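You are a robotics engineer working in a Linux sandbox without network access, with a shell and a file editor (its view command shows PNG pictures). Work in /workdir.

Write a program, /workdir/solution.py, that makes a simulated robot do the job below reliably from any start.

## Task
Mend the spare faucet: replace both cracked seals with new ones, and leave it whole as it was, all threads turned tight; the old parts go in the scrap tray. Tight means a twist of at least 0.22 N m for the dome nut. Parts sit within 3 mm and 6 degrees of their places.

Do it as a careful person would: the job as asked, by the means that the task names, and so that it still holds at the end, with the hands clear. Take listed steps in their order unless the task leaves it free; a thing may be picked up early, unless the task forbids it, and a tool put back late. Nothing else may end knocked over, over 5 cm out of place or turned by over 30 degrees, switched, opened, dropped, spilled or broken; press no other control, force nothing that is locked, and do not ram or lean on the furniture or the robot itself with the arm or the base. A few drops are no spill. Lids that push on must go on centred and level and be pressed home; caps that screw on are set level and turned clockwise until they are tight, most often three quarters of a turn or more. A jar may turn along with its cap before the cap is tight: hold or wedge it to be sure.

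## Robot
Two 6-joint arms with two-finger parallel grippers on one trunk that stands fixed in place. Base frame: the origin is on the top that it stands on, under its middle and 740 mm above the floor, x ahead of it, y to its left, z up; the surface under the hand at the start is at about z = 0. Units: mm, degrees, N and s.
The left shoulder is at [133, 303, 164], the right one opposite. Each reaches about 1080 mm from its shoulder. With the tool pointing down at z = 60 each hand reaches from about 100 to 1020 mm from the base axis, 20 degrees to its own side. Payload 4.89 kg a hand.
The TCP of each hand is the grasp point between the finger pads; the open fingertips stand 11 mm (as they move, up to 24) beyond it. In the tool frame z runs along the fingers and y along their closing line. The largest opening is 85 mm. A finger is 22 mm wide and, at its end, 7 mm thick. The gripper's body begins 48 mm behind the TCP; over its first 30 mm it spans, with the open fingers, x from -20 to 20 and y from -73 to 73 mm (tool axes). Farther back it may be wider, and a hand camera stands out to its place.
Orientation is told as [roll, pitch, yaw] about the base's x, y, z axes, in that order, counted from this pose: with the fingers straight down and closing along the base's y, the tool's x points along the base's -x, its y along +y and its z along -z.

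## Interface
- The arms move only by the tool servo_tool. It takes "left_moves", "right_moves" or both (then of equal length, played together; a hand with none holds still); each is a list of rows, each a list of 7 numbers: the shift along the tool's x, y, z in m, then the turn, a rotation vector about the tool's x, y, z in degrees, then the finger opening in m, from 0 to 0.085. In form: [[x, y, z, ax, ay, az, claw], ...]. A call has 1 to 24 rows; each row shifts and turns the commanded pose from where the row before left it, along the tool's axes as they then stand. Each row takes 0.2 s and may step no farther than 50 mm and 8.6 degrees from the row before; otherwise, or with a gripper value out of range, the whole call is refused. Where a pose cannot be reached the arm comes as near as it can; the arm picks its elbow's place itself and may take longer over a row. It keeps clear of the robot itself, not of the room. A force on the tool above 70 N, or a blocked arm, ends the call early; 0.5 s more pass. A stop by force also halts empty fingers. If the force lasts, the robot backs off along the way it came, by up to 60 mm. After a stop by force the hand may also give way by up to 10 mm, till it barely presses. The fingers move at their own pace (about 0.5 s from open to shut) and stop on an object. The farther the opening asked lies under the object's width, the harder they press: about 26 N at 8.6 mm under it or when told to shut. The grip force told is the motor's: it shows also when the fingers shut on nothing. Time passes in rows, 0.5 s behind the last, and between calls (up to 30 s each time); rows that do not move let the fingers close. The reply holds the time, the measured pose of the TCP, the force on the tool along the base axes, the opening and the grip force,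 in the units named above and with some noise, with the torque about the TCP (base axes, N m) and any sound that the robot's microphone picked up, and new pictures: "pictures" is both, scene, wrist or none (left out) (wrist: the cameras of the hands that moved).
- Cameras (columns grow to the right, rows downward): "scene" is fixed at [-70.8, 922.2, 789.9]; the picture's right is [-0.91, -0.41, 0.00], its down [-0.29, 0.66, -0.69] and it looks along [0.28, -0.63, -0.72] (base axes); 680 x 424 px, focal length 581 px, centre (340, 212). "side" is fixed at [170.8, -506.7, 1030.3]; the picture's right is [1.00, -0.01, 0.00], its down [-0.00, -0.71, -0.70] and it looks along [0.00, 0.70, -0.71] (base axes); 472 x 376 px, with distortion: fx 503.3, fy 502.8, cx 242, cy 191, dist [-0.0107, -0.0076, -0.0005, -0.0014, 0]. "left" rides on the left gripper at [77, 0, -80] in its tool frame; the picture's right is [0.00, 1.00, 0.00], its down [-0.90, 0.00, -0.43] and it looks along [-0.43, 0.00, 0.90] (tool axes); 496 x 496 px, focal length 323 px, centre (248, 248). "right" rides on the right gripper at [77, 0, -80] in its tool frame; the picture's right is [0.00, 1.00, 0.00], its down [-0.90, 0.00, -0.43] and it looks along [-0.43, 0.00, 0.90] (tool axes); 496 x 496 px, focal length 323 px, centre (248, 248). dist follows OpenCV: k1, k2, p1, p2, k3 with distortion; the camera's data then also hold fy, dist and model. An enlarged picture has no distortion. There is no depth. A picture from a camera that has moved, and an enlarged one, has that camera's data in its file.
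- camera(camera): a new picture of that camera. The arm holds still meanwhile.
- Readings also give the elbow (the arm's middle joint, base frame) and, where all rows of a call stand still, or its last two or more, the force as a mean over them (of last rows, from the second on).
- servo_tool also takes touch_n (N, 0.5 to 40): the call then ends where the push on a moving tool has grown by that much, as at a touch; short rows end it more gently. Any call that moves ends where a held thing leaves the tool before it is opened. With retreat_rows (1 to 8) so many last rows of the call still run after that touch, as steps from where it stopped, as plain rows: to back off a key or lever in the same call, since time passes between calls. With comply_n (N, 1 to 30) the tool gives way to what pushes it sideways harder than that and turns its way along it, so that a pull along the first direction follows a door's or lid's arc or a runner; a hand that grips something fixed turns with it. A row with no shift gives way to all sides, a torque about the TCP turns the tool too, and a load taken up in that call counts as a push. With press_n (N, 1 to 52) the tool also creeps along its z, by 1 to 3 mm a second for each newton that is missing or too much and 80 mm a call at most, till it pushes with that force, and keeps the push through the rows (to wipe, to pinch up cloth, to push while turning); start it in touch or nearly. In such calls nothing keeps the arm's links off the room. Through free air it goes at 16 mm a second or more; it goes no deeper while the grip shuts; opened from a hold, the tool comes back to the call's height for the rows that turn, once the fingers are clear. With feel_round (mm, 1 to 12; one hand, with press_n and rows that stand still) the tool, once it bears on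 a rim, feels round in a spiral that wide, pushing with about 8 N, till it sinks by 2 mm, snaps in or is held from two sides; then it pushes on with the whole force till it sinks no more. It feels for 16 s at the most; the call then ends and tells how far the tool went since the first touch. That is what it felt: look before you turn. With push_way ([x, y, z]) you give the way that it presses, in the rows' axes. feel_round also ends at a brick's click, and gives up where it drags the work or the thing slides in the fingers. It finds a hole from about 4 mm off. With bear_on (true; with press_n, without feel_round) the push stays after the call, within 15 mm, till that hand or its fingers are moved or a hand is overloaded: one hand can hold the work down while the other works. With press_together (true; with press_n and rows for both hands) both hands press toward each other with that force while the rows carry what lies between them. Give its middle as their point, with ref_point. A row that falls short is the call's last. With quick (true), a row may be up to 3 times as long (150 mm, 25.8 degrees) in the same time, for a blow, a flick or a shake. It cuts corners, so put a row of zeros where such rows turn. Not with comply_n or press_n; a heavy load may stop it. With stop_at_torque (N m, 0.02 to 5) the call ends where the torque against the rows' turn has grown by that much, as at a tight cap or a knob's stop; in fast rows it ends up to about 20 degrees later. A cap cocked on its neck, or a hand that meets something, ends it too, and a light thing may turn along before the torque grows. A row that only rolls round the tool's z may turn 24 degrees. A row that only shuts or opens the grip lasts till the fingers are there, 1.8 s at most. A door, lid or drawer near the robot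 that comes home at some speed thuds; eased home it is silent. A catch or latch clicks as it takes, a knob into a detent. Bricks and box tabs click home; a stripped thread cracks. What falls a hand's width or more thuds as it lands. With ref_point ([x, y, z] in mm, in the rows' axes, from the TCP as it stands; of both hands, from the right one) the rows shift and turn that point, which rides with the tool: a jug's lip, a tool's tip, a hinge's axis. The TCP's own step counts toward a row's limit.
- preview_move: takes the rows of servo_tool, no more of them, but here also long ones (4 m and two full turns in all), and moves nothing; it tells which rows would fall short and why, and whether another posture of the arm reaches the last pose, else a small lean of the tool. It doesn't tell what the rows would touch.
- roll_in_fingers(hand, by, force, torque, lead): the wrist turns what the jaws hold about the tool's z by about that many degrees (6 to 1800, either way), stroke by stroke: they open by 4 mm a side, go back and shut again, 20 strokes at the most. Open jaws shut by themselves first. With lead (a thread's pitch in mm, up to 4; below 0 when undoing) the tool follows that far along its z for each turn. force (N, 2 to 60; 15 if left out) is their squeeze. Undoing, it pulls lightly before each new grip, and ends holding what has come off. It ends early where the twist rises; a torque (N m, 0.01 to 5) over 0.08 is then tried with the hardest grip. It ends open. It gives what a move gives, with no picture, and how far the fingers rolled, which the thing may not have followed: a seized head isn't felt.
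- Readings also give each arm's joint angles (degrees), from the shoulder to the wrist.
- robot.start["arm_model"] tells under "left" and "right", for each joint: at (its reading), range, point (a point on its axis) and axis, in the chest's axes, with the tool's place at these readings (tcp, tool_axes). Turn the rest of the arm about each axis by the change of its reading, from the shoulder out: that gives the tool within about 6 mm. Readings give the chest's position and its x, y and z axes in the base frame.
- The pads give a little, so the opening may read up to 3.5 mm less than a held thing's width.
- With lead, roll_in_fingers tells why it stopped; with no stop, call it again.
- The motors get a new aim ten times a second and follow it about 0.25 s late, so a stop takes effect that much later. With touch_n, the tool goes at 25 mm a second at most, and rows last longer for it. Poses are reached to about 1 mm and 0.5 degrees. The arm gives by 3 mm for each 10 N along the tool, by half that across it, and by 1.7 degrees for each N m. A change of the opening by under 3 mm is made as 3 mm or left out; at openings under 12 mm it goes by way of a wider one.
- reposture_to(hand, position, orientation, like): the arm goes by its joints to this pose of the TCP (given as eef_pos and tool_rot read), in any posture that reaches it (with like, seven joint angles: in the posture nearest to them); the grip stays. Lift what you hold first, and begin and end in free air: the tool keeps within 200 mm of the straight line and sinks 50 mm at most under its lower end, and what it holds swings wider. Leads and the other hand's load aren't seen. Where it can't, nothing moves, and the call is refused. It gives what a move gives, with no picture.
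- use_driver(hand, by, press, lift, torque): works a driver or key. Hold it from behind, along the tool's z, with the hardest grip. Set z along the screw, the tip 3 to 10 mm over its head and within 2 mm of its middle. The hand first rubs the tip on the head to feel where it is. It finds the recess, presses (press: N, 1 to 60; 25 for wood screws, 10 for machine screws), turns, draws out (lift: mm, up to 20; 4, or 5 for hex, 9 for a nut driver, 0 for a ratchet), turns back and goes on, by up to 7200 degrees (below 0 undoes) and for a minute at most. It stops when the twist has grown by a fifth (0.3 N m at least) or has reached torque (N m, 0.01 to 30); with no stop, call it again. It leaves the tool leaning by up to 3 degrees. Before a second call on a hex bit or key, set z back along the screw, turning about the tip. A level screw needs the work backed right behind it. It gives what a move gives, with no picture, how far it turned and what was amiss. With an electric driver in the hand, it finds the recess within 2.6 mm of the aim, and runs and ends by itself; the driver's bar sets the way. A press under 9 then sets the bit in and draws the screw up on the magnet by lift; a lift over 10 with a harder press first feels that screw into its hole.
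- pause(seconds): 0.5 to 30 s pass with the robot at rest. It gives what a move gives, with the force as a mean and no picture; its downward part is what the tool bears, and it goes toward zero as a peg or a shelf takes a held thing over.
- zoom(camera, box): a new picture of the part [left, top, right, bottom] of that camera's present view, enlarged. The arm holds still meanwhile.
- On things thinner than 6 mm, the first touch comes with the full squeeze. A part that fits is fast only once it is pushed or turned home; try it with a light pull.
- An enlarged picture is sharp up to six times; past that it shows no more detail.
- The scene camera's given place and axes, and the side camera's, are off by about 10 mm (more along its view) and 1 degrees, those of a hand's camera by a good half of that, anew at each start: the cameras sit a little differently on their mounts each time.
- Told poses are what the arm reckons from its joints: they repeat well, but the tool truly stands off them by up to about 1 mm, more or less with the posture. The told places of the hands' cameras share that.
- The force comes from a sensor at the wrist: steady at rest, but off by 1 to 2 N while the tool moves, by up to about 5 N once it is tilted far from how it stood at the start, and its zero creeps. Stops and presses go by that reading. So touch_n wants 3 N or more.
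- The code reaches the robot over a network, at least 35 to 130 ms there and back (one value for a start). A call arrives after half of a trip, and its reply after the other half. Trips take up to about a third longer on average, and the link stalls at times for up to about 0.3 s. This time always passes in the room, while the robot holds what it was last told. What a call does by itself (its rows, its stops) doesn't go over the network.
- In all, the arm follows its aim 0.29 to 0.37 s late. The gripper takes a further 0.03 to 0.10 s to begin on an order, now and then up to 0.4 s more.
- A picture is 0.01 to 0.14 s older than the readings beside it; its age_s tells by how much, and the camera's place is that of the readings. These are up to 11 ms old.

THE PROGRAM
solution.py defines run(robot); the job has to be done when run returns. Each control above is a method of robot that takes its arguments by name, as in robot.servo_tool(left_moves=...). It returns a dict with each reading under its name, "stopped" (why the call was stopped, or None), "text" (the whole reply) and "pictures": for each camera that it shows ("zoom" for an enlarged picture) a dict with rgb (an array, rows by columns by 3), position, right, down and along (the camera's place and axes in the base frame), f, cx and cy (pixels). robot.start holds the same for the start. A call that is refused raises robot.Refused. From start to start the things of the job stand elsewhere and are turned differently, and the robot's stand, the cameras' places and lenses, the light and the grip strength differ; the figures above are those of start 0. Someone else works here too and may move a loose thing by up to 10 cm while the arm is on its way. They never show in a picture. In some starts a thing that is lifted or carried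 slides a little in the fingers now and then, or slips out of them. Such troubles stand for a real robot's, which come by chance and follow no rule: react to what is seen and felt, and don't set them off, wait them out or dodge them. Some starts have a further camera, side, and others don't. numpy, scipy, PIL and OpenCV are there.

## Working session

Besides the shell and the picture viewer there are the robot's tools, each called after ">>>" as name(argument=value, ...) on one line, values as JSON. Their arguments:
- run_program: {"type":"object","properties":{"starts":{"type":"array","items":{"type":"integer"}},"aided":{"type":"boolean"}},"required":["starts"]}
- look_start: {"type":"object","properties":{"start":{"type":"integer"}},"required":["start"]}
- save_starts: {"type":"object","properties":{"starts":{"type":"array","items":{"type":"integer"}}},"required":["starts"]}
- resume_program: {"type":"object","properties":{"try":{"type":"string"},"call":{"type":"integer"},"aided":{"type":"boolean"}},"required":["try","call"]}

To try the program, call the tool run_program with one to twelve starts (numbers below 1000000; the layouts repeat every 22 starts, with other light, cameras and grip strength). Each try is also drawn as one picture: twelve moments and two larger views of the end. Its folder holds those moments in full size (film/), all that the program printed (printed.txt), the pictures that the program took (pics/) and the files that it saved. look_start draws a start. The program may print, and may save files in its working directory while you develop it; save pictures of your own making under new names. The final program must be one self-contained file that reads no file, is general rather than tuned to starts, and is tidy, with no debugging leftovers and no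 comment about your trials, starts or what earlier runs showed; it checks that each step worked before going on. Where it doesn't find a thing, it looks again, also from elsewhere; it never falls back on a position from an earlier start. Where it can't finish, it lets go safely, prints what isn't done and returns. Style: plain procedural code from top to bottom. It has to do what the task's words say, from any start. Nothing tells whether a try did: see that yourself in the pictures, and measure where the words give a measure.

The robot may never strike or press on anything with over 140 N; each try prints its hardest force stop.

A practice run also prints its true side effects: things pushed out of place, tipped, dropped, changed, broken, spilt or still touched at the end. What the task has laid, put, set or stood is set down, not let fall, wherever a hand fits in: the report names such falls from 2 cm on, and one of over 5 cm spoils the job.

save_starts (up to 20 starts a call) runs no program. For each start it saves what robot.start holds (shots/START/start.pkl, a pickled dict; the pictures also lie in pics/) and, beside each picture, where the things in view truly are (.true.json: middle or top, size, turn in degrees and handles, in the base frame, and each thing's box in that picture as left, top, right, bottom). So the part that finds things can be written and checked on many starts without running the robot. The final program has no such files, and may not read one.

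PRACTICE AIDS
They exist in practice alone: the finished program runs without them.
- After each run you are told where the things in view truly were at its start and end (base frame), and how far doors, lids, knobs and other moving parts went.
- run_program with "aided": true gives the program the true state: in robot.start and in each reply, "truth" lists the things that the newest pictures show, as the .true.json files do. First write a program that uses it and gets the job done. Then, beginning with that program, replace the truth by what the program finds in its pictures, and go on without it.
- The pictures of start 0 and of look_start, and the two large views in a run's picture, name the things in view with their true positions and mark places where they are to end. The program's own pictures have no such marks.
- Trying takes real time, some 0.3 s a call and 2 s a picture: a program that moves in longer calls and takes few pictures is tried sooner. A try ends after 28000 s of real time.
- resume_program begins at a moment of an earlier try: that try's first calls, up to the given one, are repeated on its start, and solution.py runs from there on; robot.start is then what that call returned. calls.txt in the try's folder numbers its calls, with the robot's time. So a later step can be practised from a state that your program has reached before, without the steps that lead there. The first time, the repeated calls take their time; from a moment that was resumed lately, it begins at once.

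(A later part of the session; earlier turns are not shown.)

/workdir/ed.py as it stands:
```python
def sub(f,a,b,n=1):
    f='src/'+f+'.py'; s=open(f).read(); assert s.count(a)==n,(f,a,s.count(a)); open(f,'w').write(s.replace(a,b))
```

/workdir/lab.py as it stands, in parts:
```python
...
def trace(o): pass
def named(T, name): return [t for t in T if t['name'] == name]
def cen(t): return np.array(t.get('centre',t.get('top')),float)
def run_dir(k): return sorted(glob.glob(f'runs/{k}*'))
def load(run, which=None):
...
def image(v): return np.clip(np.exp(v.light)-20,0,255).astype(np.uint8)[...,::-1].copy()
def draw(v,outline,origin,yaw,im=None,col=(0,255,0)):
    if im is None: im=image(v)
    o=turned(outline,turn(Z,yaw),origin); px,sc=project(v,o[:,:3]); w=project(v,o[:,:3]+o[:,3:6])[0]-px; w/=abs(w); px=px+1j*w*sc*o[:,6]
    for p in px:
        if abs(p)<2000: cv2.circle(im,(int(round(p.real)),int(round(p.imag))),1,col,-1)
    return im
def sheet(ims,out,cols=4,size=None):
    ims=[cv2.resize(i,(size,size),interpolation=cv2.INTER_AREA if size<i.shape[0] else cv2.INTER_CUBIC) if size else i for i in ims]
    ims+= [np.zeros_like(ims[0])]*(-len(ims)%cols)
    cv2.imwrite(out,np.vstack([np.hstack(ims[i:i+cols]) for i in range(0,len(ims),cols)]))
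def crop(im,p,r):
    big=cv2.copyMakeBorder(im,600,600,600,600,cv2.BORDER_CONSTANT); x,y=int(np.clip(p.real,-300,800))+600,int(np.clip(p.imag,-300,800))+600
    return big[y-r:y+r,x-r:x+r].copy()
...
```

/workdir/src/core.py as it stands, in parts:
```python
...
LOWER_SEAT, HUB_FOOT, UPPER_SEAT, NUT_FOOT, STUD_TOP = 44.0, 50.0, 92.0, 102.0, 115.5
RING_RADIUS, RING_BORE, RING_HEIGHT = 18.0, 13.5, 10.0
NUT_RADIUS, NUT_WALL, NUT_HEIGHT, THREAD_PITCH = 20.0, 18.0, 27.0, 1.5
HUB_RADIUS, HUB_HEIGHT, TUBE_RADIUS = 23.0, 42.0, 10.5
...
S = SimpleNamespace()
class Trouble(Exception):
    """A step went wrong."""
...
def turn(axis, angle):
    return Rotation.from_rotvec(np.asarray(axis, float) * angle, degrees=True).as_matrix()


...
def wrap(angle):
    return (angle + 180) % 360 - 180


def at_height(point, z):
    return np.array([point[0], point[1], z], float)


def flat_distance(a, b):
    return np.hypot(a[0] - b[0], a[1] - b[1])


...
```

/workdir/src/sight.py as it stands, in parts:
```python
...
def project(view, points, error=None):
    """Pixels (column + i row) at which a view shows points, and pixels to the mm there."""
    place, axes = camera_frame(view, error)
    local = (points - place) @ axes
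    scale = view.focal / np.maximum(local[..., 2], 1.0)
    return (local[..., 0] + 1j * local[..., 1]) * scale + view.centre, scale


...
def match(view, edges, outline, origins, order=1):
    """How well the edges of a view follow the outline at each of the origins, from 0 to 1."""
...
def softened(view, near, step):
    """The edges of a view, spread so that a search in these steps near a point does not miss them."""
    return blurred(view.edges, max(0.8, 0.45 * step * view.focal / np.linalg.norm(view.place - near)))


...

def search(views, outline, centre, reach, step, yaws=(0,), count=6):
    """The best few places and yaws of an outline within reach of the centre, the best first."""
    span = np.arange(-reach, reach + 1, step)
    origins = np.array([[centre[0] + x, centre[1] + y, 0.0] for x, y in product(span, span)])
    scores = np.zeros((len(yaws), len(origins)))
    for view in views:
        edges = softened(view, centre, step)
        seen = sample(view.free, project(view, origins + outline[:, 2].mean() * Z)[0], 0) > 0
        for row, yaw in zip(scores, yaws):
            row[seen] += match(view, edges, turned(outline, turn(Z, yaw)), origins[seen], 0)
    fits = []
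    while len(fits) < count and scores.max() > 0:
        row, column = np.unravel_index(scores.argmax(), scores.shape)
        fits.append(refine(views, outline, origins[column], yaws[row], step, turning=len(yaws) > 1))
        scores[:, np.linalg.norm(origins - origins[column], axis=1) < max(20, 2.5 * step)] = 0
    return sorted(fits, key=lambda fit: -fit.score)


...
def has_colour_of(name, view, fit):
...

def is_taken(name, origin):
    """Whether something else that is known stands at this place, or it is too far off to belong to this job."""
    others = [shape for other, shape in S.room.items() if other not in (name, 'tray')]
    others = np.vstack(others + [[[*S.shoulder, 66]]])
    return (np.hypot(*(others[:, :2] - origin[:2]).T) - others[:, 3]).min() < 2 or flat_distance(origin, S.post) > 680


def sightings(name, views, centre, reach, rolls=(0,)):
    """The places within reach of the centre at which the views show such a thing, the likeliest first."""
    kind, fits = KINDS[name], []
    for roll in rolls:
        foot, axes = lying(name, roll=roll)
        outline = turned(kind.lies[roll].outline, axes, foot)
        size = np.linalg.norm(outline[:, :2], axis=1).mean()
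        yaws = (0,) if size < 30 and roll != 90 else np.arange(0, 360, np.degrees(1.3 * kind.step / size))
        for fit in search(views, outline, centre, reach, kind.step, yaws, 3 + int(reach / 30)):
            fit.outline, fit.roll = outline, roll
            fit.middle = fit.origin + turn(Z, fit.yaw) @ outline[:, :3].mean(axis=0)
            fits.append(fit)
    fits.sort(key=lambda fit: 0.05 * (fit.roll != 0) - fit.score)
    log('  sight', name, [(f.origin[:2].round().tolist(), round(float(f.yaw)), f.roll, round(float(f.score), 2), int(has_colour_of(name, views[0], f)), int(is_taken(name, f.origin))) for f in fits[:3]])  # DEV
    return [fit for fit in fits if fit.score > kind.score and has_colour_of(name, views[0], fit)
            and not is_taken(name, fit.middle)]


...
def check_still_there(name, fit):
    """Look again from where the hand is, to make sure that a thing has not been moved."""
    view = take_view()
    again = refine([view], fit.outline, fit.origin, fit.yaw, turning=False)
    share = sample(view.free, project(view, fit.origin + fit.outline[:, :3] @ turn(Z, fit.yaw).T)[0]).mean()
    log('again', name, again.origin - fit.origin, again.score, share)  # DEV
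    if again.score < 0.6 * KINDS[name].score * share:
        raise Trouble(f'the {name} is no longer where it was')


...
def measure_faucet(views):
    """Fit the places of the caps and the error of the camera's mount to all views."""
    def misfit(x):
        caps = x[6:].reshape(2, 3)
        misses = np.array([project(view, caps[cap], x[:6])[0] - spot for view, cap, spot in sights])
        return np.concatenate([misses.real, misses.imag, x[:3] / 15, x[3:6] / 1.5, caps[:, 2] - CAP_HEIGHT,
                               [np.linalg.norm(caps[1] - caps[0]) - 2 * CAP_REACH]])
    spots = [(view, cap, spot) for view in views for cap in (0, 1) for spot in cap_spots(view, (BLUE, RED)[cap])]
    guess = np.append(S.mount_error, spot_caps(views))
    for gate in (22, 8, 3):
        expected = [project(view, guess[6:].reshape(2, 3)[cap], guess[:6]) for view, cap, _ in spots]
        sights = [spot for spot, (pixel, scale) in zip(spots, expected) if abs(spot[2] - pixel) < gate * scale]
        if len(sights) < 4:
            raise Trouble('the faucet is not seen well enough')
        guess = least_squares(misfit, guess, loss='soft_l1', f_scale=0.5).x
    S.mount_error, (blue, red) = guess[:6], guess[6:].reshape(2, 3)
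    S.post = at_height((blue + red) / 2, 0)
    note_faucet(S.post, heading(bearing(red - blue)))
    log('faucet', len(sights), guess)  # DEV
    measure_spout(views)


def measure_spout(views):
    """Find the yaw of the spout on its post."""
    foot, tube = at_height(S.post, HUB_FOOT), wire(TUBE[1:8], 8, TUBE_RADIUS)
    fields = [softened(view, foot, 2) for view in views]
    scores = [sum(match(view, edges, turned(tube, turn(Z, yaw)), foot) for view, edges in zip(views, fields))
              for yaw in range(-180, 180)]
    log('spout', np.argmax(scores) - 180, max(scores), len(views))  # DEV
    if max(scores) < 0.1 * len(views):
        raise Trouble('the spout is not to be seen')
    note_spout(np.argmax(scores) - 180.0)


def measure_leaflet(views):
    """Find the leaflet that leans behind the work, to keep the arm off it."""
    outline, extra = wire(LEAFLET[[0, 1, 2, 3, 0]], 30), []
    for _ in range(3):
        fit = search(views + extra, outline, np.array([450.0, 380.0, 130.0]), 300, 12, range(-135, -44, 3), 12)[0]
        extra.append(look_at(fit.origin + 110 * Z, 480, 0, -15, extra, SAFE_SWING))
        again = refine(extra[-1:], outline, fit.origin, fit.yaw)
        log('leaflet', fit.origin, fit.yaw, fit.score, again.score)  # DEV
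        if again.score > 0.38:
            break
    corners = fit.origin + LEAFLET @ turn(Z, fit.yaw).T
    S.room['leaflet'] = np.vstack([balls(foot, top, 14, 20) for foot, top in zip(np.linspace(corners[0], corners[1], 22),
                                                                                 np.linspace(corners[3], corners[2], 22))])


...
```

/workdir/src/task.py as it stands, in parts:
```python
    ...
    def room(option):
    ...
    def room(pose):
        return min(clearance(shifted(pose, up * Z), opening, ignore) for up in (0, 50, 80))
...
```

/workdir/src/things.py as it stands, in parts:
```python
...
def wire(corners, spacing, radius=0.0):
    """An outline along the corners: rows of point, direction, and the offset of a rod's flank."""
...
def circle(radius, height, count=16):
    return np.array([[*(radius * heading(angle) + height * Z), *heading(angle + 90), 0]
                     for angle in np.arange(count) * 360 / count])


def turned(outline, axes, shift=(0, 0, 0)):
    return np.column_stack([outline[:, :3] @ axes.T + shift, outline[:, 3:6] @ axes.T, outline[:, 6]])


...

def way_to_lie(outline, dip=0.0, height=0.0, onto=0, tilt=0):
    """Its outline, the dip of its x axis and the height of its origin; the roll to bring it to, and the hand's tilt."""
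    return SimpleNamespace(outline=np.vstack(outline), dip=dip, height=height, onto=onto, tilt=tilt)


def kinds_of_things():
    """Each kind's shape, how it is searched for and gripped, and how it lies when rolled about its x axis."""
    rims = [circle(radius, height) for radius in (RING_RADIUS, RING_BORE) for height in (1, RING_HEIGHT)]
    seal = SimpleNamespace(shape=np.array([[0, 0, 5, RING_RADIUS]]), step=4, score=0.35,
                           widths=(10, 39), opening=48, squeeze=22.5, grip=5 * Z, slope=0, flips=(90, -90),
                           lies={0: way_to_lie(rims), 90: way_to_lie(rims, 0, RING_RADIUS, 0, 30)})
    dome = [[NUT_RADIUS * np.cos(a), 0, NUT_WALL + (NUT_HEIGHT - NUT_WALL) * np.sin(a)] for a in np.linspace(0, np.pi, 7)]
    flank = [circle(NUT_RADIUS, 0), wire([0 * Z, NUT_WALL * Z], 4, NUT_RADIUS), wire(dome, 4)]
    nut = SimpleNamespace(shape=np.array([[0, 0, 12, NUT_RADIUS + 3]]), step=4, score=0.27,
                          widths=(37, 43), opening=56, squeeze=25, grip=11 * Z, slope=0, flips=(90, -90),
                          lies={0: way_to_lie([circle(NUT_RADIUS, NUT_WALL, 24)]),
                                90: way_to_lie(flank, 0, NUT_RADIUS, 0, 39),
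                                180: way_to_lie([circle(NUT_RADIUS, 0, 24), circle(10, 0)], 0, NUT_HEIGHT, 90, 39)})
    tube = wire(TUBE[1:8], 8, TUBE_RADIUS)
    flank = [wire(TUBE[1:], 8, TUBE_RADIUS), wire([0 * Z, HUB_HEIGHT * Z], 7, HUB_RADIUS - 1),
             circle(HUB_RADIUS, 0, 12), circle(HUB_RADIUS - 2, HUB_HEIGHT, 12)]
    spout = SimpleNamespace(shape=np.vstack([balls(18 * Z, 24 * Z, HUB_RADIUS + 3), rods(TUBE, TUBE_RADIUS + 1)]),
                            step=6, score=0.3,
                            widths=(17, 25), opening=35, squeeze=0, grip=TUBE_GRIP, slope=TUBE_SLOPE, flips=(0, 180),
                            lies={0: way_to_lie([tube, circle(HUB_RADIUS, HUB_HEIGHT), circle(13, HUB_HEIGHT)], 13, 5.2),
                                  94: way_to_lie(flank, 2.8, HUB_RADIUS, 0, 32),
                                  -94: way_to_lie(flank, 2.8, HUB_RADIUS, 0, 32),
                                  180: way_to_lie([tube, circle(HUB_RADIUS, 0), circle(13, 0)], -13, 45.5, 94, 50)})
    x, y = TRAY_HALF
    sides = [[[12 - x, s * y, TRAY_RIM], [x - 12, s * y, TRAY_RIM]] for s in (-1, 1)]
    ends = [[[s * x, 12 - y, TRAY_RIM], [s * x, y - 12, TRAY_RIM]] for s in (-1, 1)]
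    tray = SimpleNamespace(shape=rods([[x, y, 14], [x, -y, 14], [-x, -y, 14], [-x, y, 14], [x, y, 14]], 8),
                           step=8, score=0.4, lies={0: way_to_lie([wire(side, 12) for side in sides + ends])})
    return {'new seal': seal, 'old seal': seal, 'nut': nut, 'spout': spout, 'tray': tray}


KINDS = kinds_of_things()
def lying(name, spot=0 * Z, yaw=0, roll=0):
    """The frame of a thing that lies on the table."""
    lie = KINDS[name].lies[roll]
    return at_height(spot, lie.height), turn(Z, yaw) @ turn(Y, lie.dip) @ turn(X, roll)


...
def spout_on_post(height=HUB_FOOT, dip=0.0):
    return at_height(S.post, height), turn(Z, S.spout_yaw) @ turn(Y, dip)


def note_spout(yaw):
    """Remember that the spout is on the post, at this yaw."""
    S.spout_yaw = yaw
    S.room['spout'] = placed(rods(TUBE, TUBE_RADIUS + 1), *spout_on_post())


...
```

View /workdir/o.png

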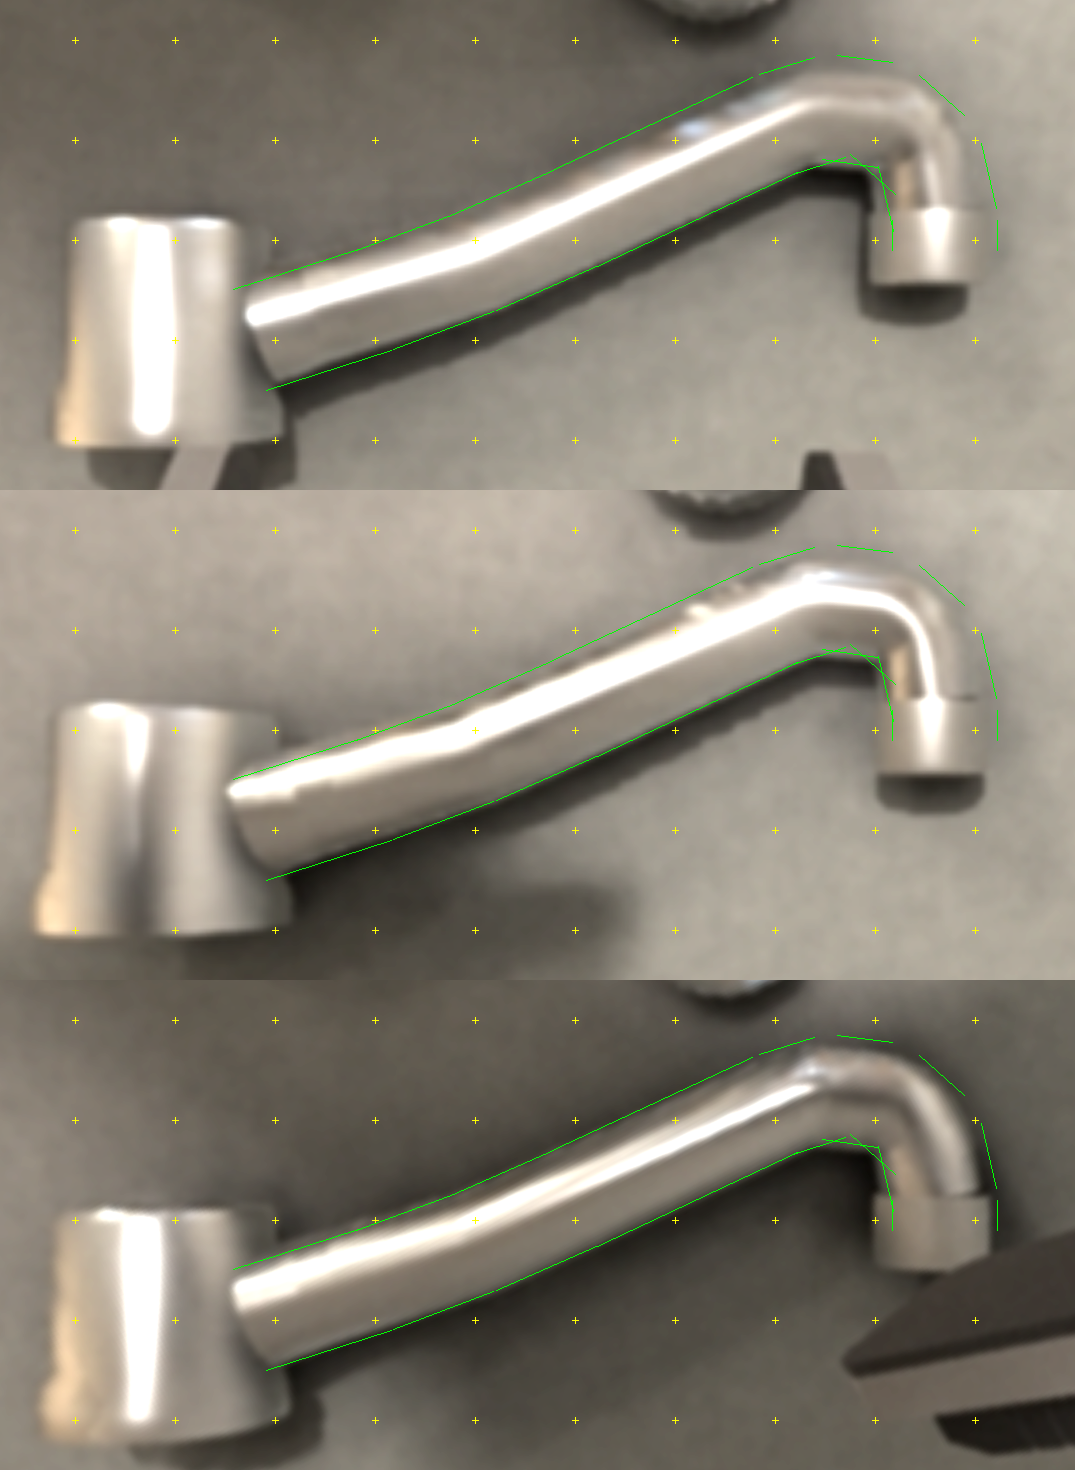

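```bash
cd /workdir; cat >> lab.py <<'EOF'
def located(name, runs=('055','056','058','059','06','07','08','09')):
    out=[]
    for run in sorted(r for p in runs for r in run_dir(p)):
        if not os.path.exists(run+'/trace.txt') or not os.path.exists(run+'/views.pkl'): continue
        views=[]
        for l in open(run+'/trace.txt'):
            if l.startswith('# view'): views.append(int(l.split()[2]))
            if l.startswith('# located '+name): out.append((run,views[-3:]))
    return out
TRUE_NAMES = {'new seal': 'seal', 'old seal': 'cracked seal', 'nut': 'dome nut', 'spout': 'swivel spout', 'tray': 'fix scrap'}
EOF
cat > e1.py <<'EOF'
from ed import sub
sub('core','''HUB_RADIUS, HUB_HEIGHT, TUBE_RADIUS = 23.0, 42.0, 10.5
TUBE = np.array([[15, 0, 20], [40, 0, 28], [60, 0, 35.5], [80, 0, 44.3], [120, 0, 63], [131, 0, 66.5], [142, 0, 65],
                 [151, 0, 57], [154, 0, 44], [154, 0, 38]])
''','''HUB_RADIUS, HUB_NECK, HUB_BORE, HUB_HEIGHT, TUBE_RADIUS = 23.0, 19.5, 13.0, 43.0, 10.0
TUBE = np.array([[15, 0, 19.5], [40, 0, 27], [62, 0, 34.5], [130, 0, 65], [143, 0, 64], [151, 0, 58], [153, 0, 46],
                 [153, 0, 32]])
''')
sub('things','''    tube = wire(TUBE[1:8], 8, TUBE_RADIUS)
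    flank = [wire(TUBE[1:], 8, TUBE_RADIUS), wire([0 * Z, HUB_HEIGHT * Z], 7, HUB_RADIUS - 1),
             circle(HUB_RADIUS, 0, 12), circle(HUB_RADIUS - 2, HUB_HEIGHT, 12)]
''','''    tube, neck = wire(TUBE[1:5], 14, TUBE_RADIUS), circle(HUB_NECK, HUB_HEIGHT)
    flank = [tube, neck, circle(HUB_RADIUS, 0), wire([8 * Z, HUB_HEIGHT * Z], 7, HUB_NECK + 1),
             wire(TUBE[-3:], 6, TUBE_RADIUS + 1), turned(circle(TUBE_RADIUS + 1, 0, 10), np.eye(3), TUBE[-1])]
''')
sub('things','''lies={0: way_to_lie([tube, circle(HUB_RADIUS, HUB_HEIGHT), circle(13, HUB_HEIGHT)], 13, 5.2),''','''lies={0: way_to_lie([tube, neck, circle(HUB_BORE, HUB_HEIGHT)], 13, 5.2),''')
sub('things''',''',
                                  -94: way_to_lie(flank, 2.8, HUB_RADIUS, 0, 32),
                                  180: way_to_lie([tube, circle(HUB_RADIUS, 0), circle(13, 0)], -13, 45.5, 94, 50)})''',''',
                                  -94: way_to_lie(flank, 2.8, HUB_RADIUS, 0, 32)})''')
sub('sight',"wire(TUBE[1:8], 8, TUBE_RADIUS)","wire(TUBE[1:6], 8, TUBE_RADIUS)")
EOF
python3 e1.py; cat > t9.py <<'EOF'
from lab import *
cases=located('spout')+[('runs/057_start0',[0,1,2]),('runs/057_start0',[0,2,3]),('runs/057_start0',[0,3,1])]
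ims=[]
for run,idx in cases:
    K,V=load(run,idx); S.post=at_height(S.room['post'][0],0)
    T=named(K[idx[-1]]['truth'],'swivel spout')[0]; close=[V[i] for i in idx[1:]]
    roll=94 if T['tilt']>60 else 0
    axes=lying('spout',yaw=T['yaw'],roll=roll)[1]; origin=at_height(cen(T)-axes@[71,0,39],0)
    res=[]
    for r in (0,94,-94):
        foot,ax=lying('spout',roll=r); o=turned(KINDS['spout'].lies[r].outline,ax,foot)
        f=search(close,o,origin,36,6,np.arange(0,360,6),4)[0]; e=(f.origin-origin)@turn(Z,T['yaw'])
        res.append(f"{r}: {f.score:.2f} e{e[:2].round(1)} {wrap(f.yaw-T['yaw']):.1f}")
        if r==roll: ims.append(crop(draw(close[0],o,f.origin,f.yaw),project(close[0],cen(T))[0],150))
    print(run[5:],T['tilt'],' | '.join(res))
sheet(ims,'o.png',4)
EOF
python3 t9.py
```

```text
055_start2 13 0: 0.76 e[ 0.8 -1.1] 0.4 | 94: 0.18 e[-6.5 19.2] 19.2 | -94: 0.25 e[ -3.2 -24.7] -6.2
056_start0 13 0: 0.60 e[-1.2 -1.4] 1.3 | 94: 0.18 e[-15.6  15.2] 28.6 | -94: 0.18 e[ -8.  -19.5] -12.3
056_start0 13 0: 0.62 e[-1.6 -1.1] 1.3 | 94: 0.20 e[-5.3 16.7] 28.9 | -94: 0.20 e[ -4.6 -20.7] -9.2
056_start0 94 0: 0.29 e[ 1.8 -1.7] -24.4 | 94: 0.44 e[-2.5 -1.2] 3.1 | -94: 0.18 e[-13.4 -17.3] -40.1
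056_start0 94 0: 0.30 e[-20.7 -18.7] -8.5 | 94: 0.42 e[-2.8 -1.1] 0.8 | -94: 0.21 e[-15.7 -21. ] -39.5
056_start0 94 0: 0.28 e[ 3. -5.] -24.0 | 94: 0.43 e[-2.8 -1.1] 3.0 | -94: 0.21 e[-17.5 -18.4] -39.9
056_start0 94 0: 0.29 e[ 5.4 -2.4] -25.5 | 94: 0.39 e[-0.7 -0.3] 2.4 | -94: 0.22 e[-15.  -18.7] -40.3
056_start1 13 0: 0.68 e[-1.  -0.7] 0.9 | 94: 0.17 e[-5.3 18.8] 24.7 | -94: 0.21 e[ -7.4 -19.3] -12.2
056_start4 13 0: 0.64 e[-0.8 -0. ] 0.7 | 94: 0.12 e[-4.4 17.4] 18.8 | -94: 0.19 e[ -6.8 -24.6] -11.3
056_start5 13 0: 0.72 e[0.3 0.2] 0.1 | 94: 0.18 e[-10.7  15.9] 24.1 | -94: 0.19 e[ -2.1 -23. ] -8.2
056_start6 13 0: 0.62 e[-1.2 -1.5] 1.4 | 94: 0.20 e[-4.5 16.6] 24.4 | -94: 0.21 e[ -5.4 -19.1] -11.9
058_start1 13 0: 0.57 e[ 0.3 -1.6] 5.9 | 94: 0.15 e[-10.5  12.8] 23.3 | -94: 0.16 e[ -3.9 -21.1] -6.7
059_start3 13 0: 0.63 e[0.2 1.2] -0.2 | 94: 0.18 e[-10.5  16.4] 24.1 | -94: 0.20 e[ 18.9 -24.5] -15.7
059_start3 13 0: 0.75 e[0.2 0.8] -0.1 | 94: 0.19 e[-10.8  18.8] 22.0 | -94: 0.19 e[-13.4 -15.4] -25.5
057_start0 94 0: 0.29 e[-3.  -7.1] -21.3 | 94: 0.35 e[-2.7 -0.9] 3.1 | -94: 0.19 e[ -9.1 -10.9] -46.9
057_start0 94 0: 0.30 e[-21.   -9.7] -17.2 | 94: 0.34 e[2.4 0.2] 0.3 | -94: 0.19 e[-15.1 -17.1] -42.7
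057_start0 94 0: 0.28 e[-24.5  -7.7] -17.4 | 94: 0.37 e[-1.6 -0.4] 0.3 | -94: 0.19 e[-24.3 -39.2] -17.7
```

View /workdir/o.png

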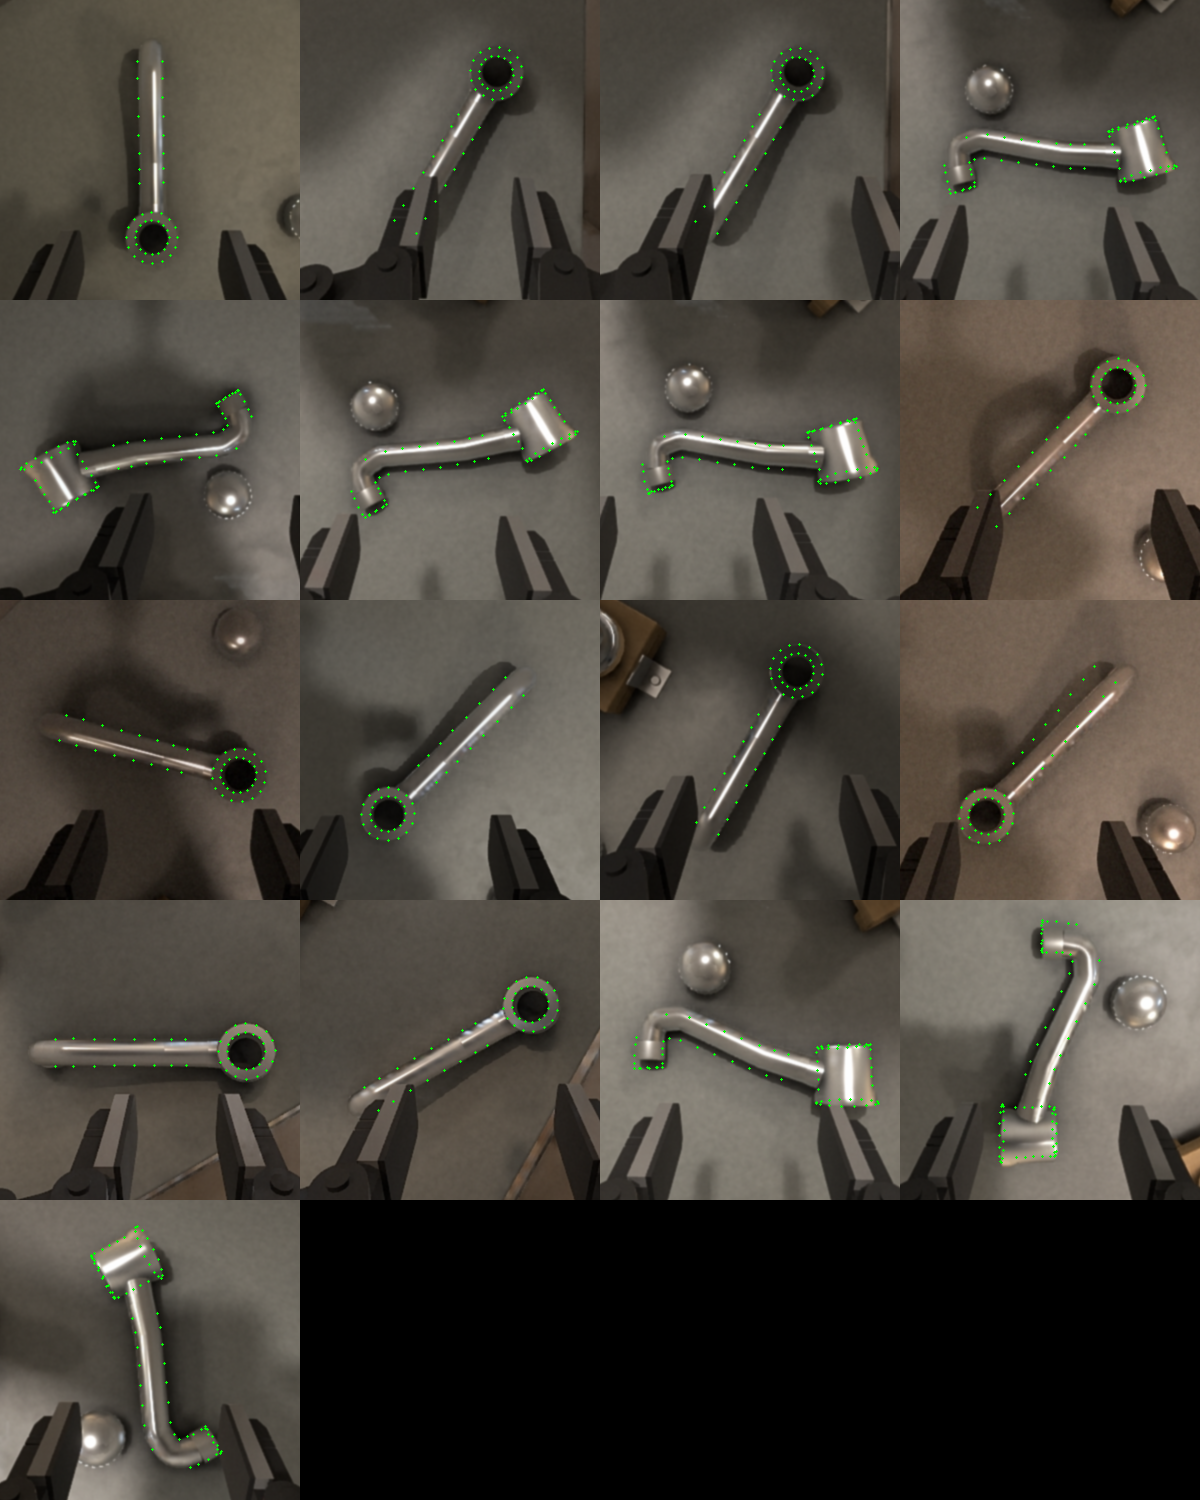

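```bash
cd /workdir; cat > t10.py <<'EOF'
from lab import *
K,V=load('runs/058_start1',range(8,14)); S.post=at_height(S.room['post'][0],0)
ims=[cv2.resize(crop(image(v),project(v,S.post+40*Z)[0],200),(500,500),interpolation=cv2.INTER_CUBIC) for v in V[8:14]]
sheet([np.clip(i*1.3,0,255).astype(np.uint8) for i in ims],'o.png',3)
print({t['name'] for k in K for t in k['truth']})
EOF
python3 t10.py
```

```text
{'pot deck', 'seal', 'spares block', 'propagator trough', 'dome nut', 'fix scrap', 'cracked seal', 'seedling pot', 'scrap tray', 'swivel spout', 'vent cap', 'leaflet'}
```

View /workdir/o.png

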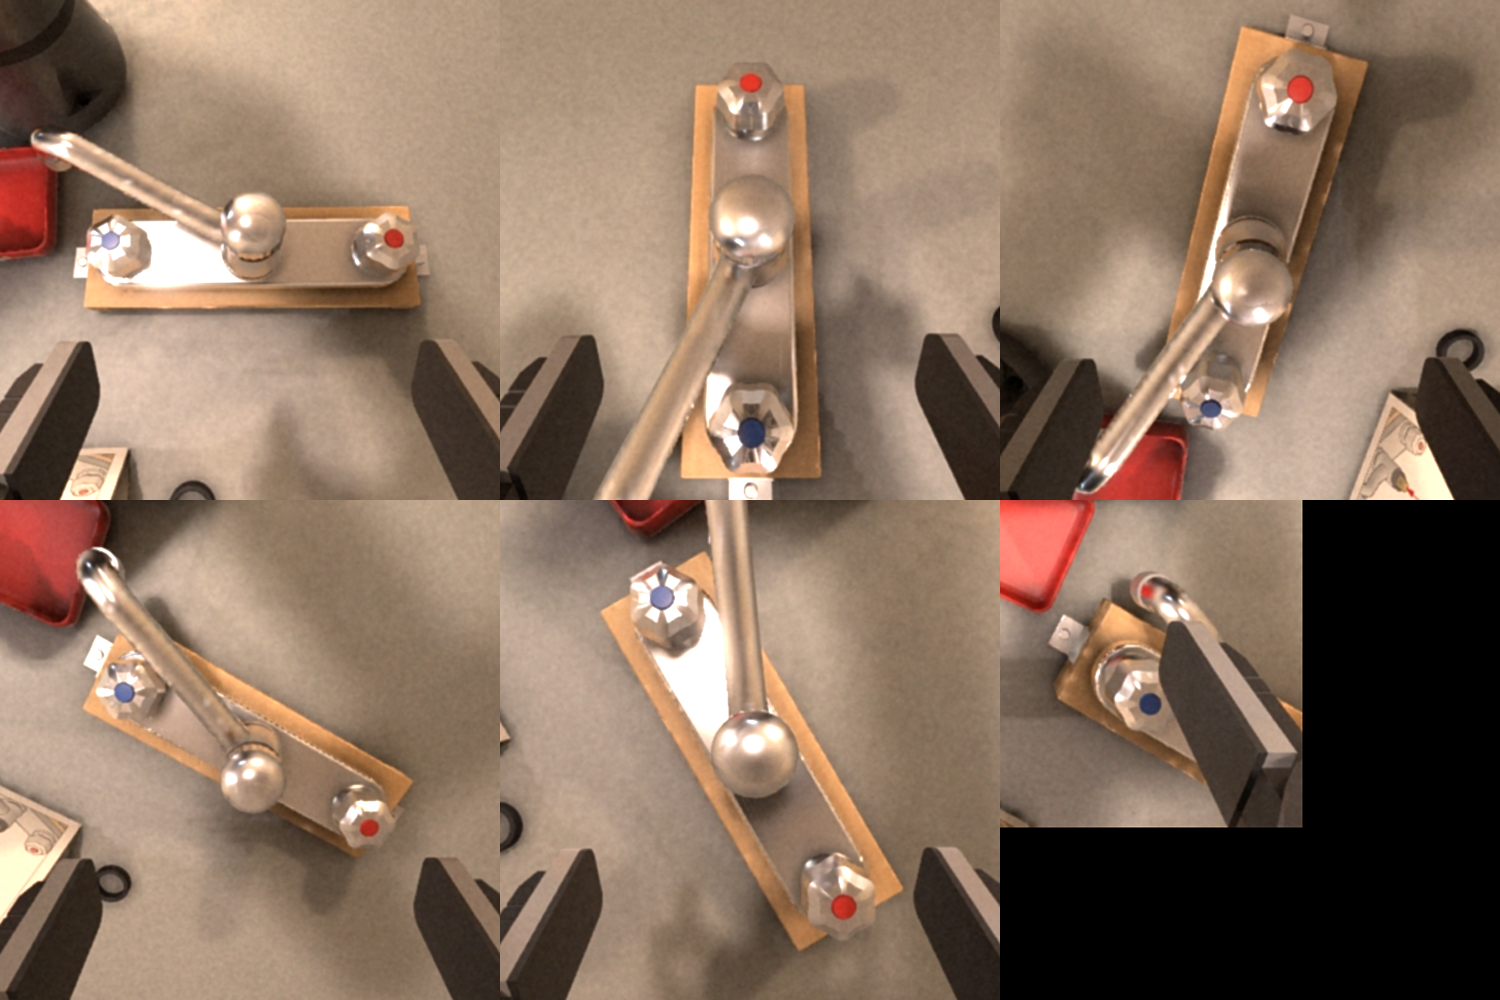

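```bash
cd /workdir; grep -n "# view\|# spout\|== take the spout" runs/059_start3/trace.txt | sed -n '/take the spout off 1/,+4p'; cat > t10.py <<'EOF'
from lab import *
K,V=load('runs/059_start3',())
for i,k in enumerate(K):
    if 403<k['time']<440: print(i,k['time'],[(t['centre'],t['yaw'],t['tilt']) for t in named(k['truth'],'swivel spout')])
idx=[i for i,k in enumerate(K) if 403<k['time']<440]
K,V=load('runs/059_start3',idx); S.post=at_height(S.room['post'][0],0)
ims=[cv2.resize(crop(image(V[i]),project(V[i],S.post+80*Z)[0],170),(450,450),interpolation=cv2.INTER_CUBIC) for i in idx]
sheet([np.clip(i*1.3,0,255).astype(np.uint8) for i in ims],'o.png',3)
EOF
python3 t10.py
```

```text
284:# == take the spout off 1 403.10
293:# view 22 [339.8, 519.6, 249.1]
295:# view 23 [256.0, 434.7, 249.4]
298:# view 24 [263.5, 504.2, 267.2]
299:# spout -57 1.02 3
22 414.0 [([295.0, 458.0, 109.0], -58.0, 5)]
23 417.7 [([295.0, 458.0, 109.0], -58.0, 5)]
24 426.6 [([295.0, 458.0, 109.0], -58.0, 5)]
```

View /workdir/o.png

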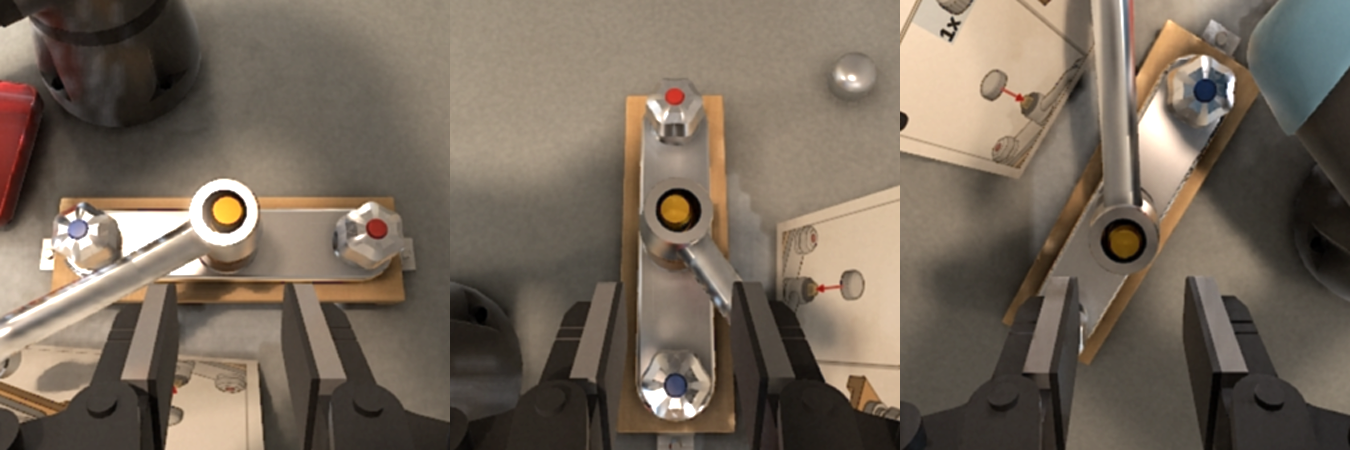

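```bash
cd /workdir; cat > e1.py <<'EOF'
from ed import sub
# per-lie scores
sub('things','''def way_to_lie(outline, dip=0.0, height=0.0, onto=0, tilt=0):
    """Its outline, the dip of its x axis and the height of its origin; the roll to bring it to, and the hand's tilt."""
    return SimpleNamespace(outline=np.vstack(outline), dip=dip, height=height, onto=onto, tilt=tilt)
''','''def way_to_lie(outline, score, dip=0.0, height=0.0, onto=0, tilt=0):
    """The outline and the least score of its fit; the dip of the thing's x axis and the height of its origin;
    and, where it has fallen over, the roll to bring it to and the tilt of the hand that takes it."""
    return SimpleNamespace(outline=np.vstack(outline), score=score, dip=dip, height=height, onto=onto, tilt=tilt)
''')
sub('things',"step=4, score=0.35,\n","step=4,\n")
sub('things',"lies={0: way_to_lie(rims), 90: way_to_lie(rims, 0, RING_RADIUS, 0, 30)})","lies={0: way_to_lie(rims, 0.35), 90: way_to_lie(rims, 0.4, 0, RING_RADIUS, 0, 30)})")
sub('things',"step=4, score=0.27,\n","step=4,\n")
sub('things',"way_to_lie([circle(NUT_RADIUS, NUT_WALL, 24)]),","way_to_lie([circle(NUT_RADIUS, NUT_WALL, 24)], 0.27),")
sub('things',"way_to_lie(flank, 0, NUT_RADIUS, 0, 39),","way_to_lie(flank, 0.32, 0, NUT_RADIUS, 0, 39),")
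sub('things',"circle(10, 0)], 0, NUT_HEIGHT, 90, 39)","circle(10, 0)], 0.32, 0, NUT_HEIGHT, 90, 39)")
sub('things',"step=6, score=0.3,\n","step=6,\n")
sub('things',"circle(HUB_BORE, HUB_HEIGHT)], 13, 5.2)","circle(HUB_BORE, HUB_HEIGHT)], 0.4, 13, 5.2)")
sub('things',"way_to_lie(flank, 2.8, HUB_RADIUS, 0, 32)","way_to_lie(flank, 0.27, 2.8, HUB_RADIUS, 0, 32)",2)
sub('things',"step=8, score=0.4, lies={0: way_to_lie([wire(side, 12) for side in sides + ends])})","step=8, lies={0: way_to_lie([wire(side, 12) for side in sides + ends], 0.4)})")
sub('things','''    return at_height(S.post, height), turn(Z, S.spout_yaw) @ turn(Y, dip)
''','''    """The frame of the spout with its hub this high on the post, sagging about the hub's middle."""
    axes = turn(Z, S.spout_yaw) @ turn(Y, dip)
    return at_height(S.post, height) + (Z - axes[:, 2]) * HUB_HEIGHT / 2, axes
''')
sub('sight','''def search(views, outline, centre, reach, step, yaws=(0,), count=6):
    """The best few places and yaws of an outline within reach of the centre, the best first."""
    span = np.arange(-reach, reach + 1, step)
    origins = np.array([[centre[0] + x, centre[1] + y, 0.0] for x, y in product(span, span)])
''','''def places_round(centre, reach, step):
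    span = np.arange(-reach, reach + 1, step)
    return np.array([[centre[0] + x, centre[1] + y, 0.0] for x, y in product(span, span)])


def search(views, outline, origins, step, yaws, count):
    """The best few fits of an outline that begin at any of these origins and yaws, the best first."""
''')
sub('sight',"edges = softened(view, centre, step)\n","edges = softened(view, origins.mean(axis=0), step)\n")
sub('sight','''def is_taken(name, origin):
    """Whether something else that is known stands at this place, or it is too far off to belong to this job."""
    others = [shape for other, shape in S.room.items() if other not in (name, 'tray')]
    others = np.vstack(others + [[[*S.shoulder, 66]]])
    return (np.hypot(*(others[:, :2] - origin[:2]).T) - others[:, 3]).min() < 2 or flat_distance(origin, S.post) > 680
''','''def is_open(name, places):
    """Whether nothing else that is known stands at these places, and they are near enough to belong to this job."""
    others = [shape for other, shape in S.room.items() if other not in (name, 'tray')]
    others = np.vstack(others + [[[*S.shoulder, 66]]])
    others = others[others[:, 2] - others[:, 3] < 60]
    free = (cdist(places[:, :2], others[:, :2]) - others[:, 3]).min(axis=1) > 2
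    return free & (flat_distance(places.T, S.post) < 680)
''')
sub('sight','''    kind, fits = KINDS[name], []
    for roll in rolls:
''','''    kind, fits = KINDS[name], []
    origins = places_round(centre, reach, kind.step)
    origins = origins[is_open(name, origins)]
    for roll in rolls if len(origins) else ():
''')
sub('sight','''        for fit in search(views, outline, centre, reach, kind.step, yaws, 3 + int(reach / 30)):
            fit.outline, fit.roll = outline, roll
''','''        for fit in search(views, outline, origins, kind.step, yaws, 3 + int(reach / 30)):
            fit.outline, fit.roll, fit.worth = outline, roll, fit.score / kind.lies[roll].score
''')
sub('sight','''    fits.sort(key=lambda fit: 0.05 * (fit.roll != 0) - fit.score)
''','''    fits.sort(key=lambda fit: -fit.worth)
''')
sub('sight',"int(is_taken(name, f.origin))","int(is_open(name, f.middle[None])[0])")
sub('sight','''    return [fit for fit in fits if fit.score > kind.score and has_colour_of(name, views[0], fit)
            and not is_taken(name, fit.middle)]
''','''    return [fit for fit in fits if fit.worth > 1 and has_colour_of(name, views[0], fit) and is_open(name, fit.middle[None])]
''')
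sub('sight',"0.6 * KINDS[name].score * share","0.6 * KINDS[name].lies[fit.roll].score * share")
sub('sight',"search(views + extra, outline, np.array([450.0, 380.0, 130.0]), 300, 12, range(-135, -44, 3), 12)[0]","search(views + extra, outline, places_round([450, 380], 300, 12), 12, range(-135, -44, 3), 12)[0]")
sub('sight','''    measure_spout(views)


def measure_spout(views):
    """Find the yaw of the spout on its post."""
    foot, tube = at_height(S.post, HUB_FOOT), wire(TUBE[1:6], 8, TUBE_RADIUS)
    fields = [softened(view, foot, 2) for view in views]
    scores = [sum(match(view, edges, turned(tube, turn(Z, yaw)), foot) for view, edges in zip(views, fields))
              for yaw in range(-180, 180)]
    log('spout', np.argmax(scores) - 180, max(scores), len(views))  # DEV
    if max(scores) < 0.1 * len(views):
        raise Trouble('the spout is not to be seen')
    note_spout(np.argmax(scores) - 180.0)
''','''    measure_spout(views)


def fit_on_post(views, outline, heights, dips):
    """The yaw, height and dip at which an outline of the spout fits best on the post, and the score of that fit."""
    middles = S.post + np.outer(np.add(heights, HUB_HEIGHT / 2), Z)
    outline, options = turned(outline, np.eye(3), -HUB_HEIGHT / 2 * Z), list(product(range(-180, 180), dips))
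    fields = [softened(view, middles[0], 2) for view in views]
    scores = np.array([np.mean([match(view, edges, turned(outline, turn(Z, yaw) @ turn(Y, dip)), middles)
                                for view, edges in zip(views, fields)], axis=0) for yaw, dip in options])
    best, level = np.unravel_index(scores.argmax(), scores.shape)
    log('spout', options[best], heights[level], scores.max())  # DEV
    return SimpleNamespace(yaw=options[best][0], dip=options[best][1], height=heights[level], score=scores.max())


def measure_spout(views):
    """Find the yaw of the spout that is at home on its post."""
    fit = fit_on_post(views, wire(TUBE[1:6], 8, TUBE_RADIUS), [HUB_FOOT], [0])
    if fit.score < 0.1:
        raise Trouble('the spout is not to be seen')
    note_spout(fit.yaw)
''')
EOF
python3 e1.py; cat > t10.py <<'EOF'
from lab import *
def log(*a): print(*a)
K,V=load('runs/059_start3',(22,23,24)); S.post=at_height(S.room['post'][0],0)
t=time.time()
for idx in ((22,23,24),(22,23),(23,24)):
    fit_on_post([V[i] for i in idx],KINDS['spout'].lies[0].outline,np.arange(50,115,3),range(0,26,4))
print(time.time()-t)
K,V=load('runs/059_start3',range(8,13))
fit_on_post(V[8:11],KINDS['spout'].lies[0].outline,np.arange(50,115,3),range(0,26,4))
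measure_spout(V[8:13])
K,V=load('runs/056_start0',()); print([(i,round(k['time'])) for i,k in enumerate(K) if flat_distance(k['pose'][0],S.post)<120])
EOF
python3 t10.py
```

```text
3.982133626937866
[(0, 7), (1, 10), (8, 37), (9, 40), (10, 42), (11, 50), (12, 57), (63, 803), (64, 809), (65, 818), (66, 823), (78, 890)]
```

```bash
cd /workdir; cat > t10.py <<'EOF'
from lab import *
K,V=load('runs/059_start3',(22,23,24)); S.post=at_height(S.room['post'][0],0)
O=KINDS['spout'].lies[0].outline
for idx in ((22,23,24),(22,23),(23,24)):
    print(fit_on_post([V[i] for i in idx],O,np.arange(50,115,3),range(0,26,4)))
K,V=load('runs/059_start3',range(8,13))
print('with nut',fit_on_post(V[8:11],O,np.arange(50,115,3),range(0,26,4)))
print(fit_on_post(V[8:13],wire(TUBE[1:6], 8, TUBE_RADIUS), [HUB_FOOT], [0]))
K,V=load('runs/056_start0',(63,64,65,66))
print('bare',fit_on_post(V[63:66],O,np.arange(50,115,3),range(0,26,4)))
EOF
python3 t10.py
```

```text
namespace(yaw=-57, dip=4, height=np.int64(74), score=np.float64(0.5234215009025892))
namespace(yaw=-53, dip=4, height=np.int64(71), score=np.float64(0.5137389782855921))
namespace(yaw=-57, dip=4, height=np.int64(74), score=np.float64(0.49013646923900334))
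with nut namespace(yaw=-114, dip=0, height=np.int64(53), score=np.float64(0.33061044217606766))
namespace(yaw=-115, dip=0, height=50.0, score=np.float64(0.46233558056530394))
bare namespace(yaw=-73, dip=16, height=np.int64(83), score=np.float64(0.12144393331471807))
```

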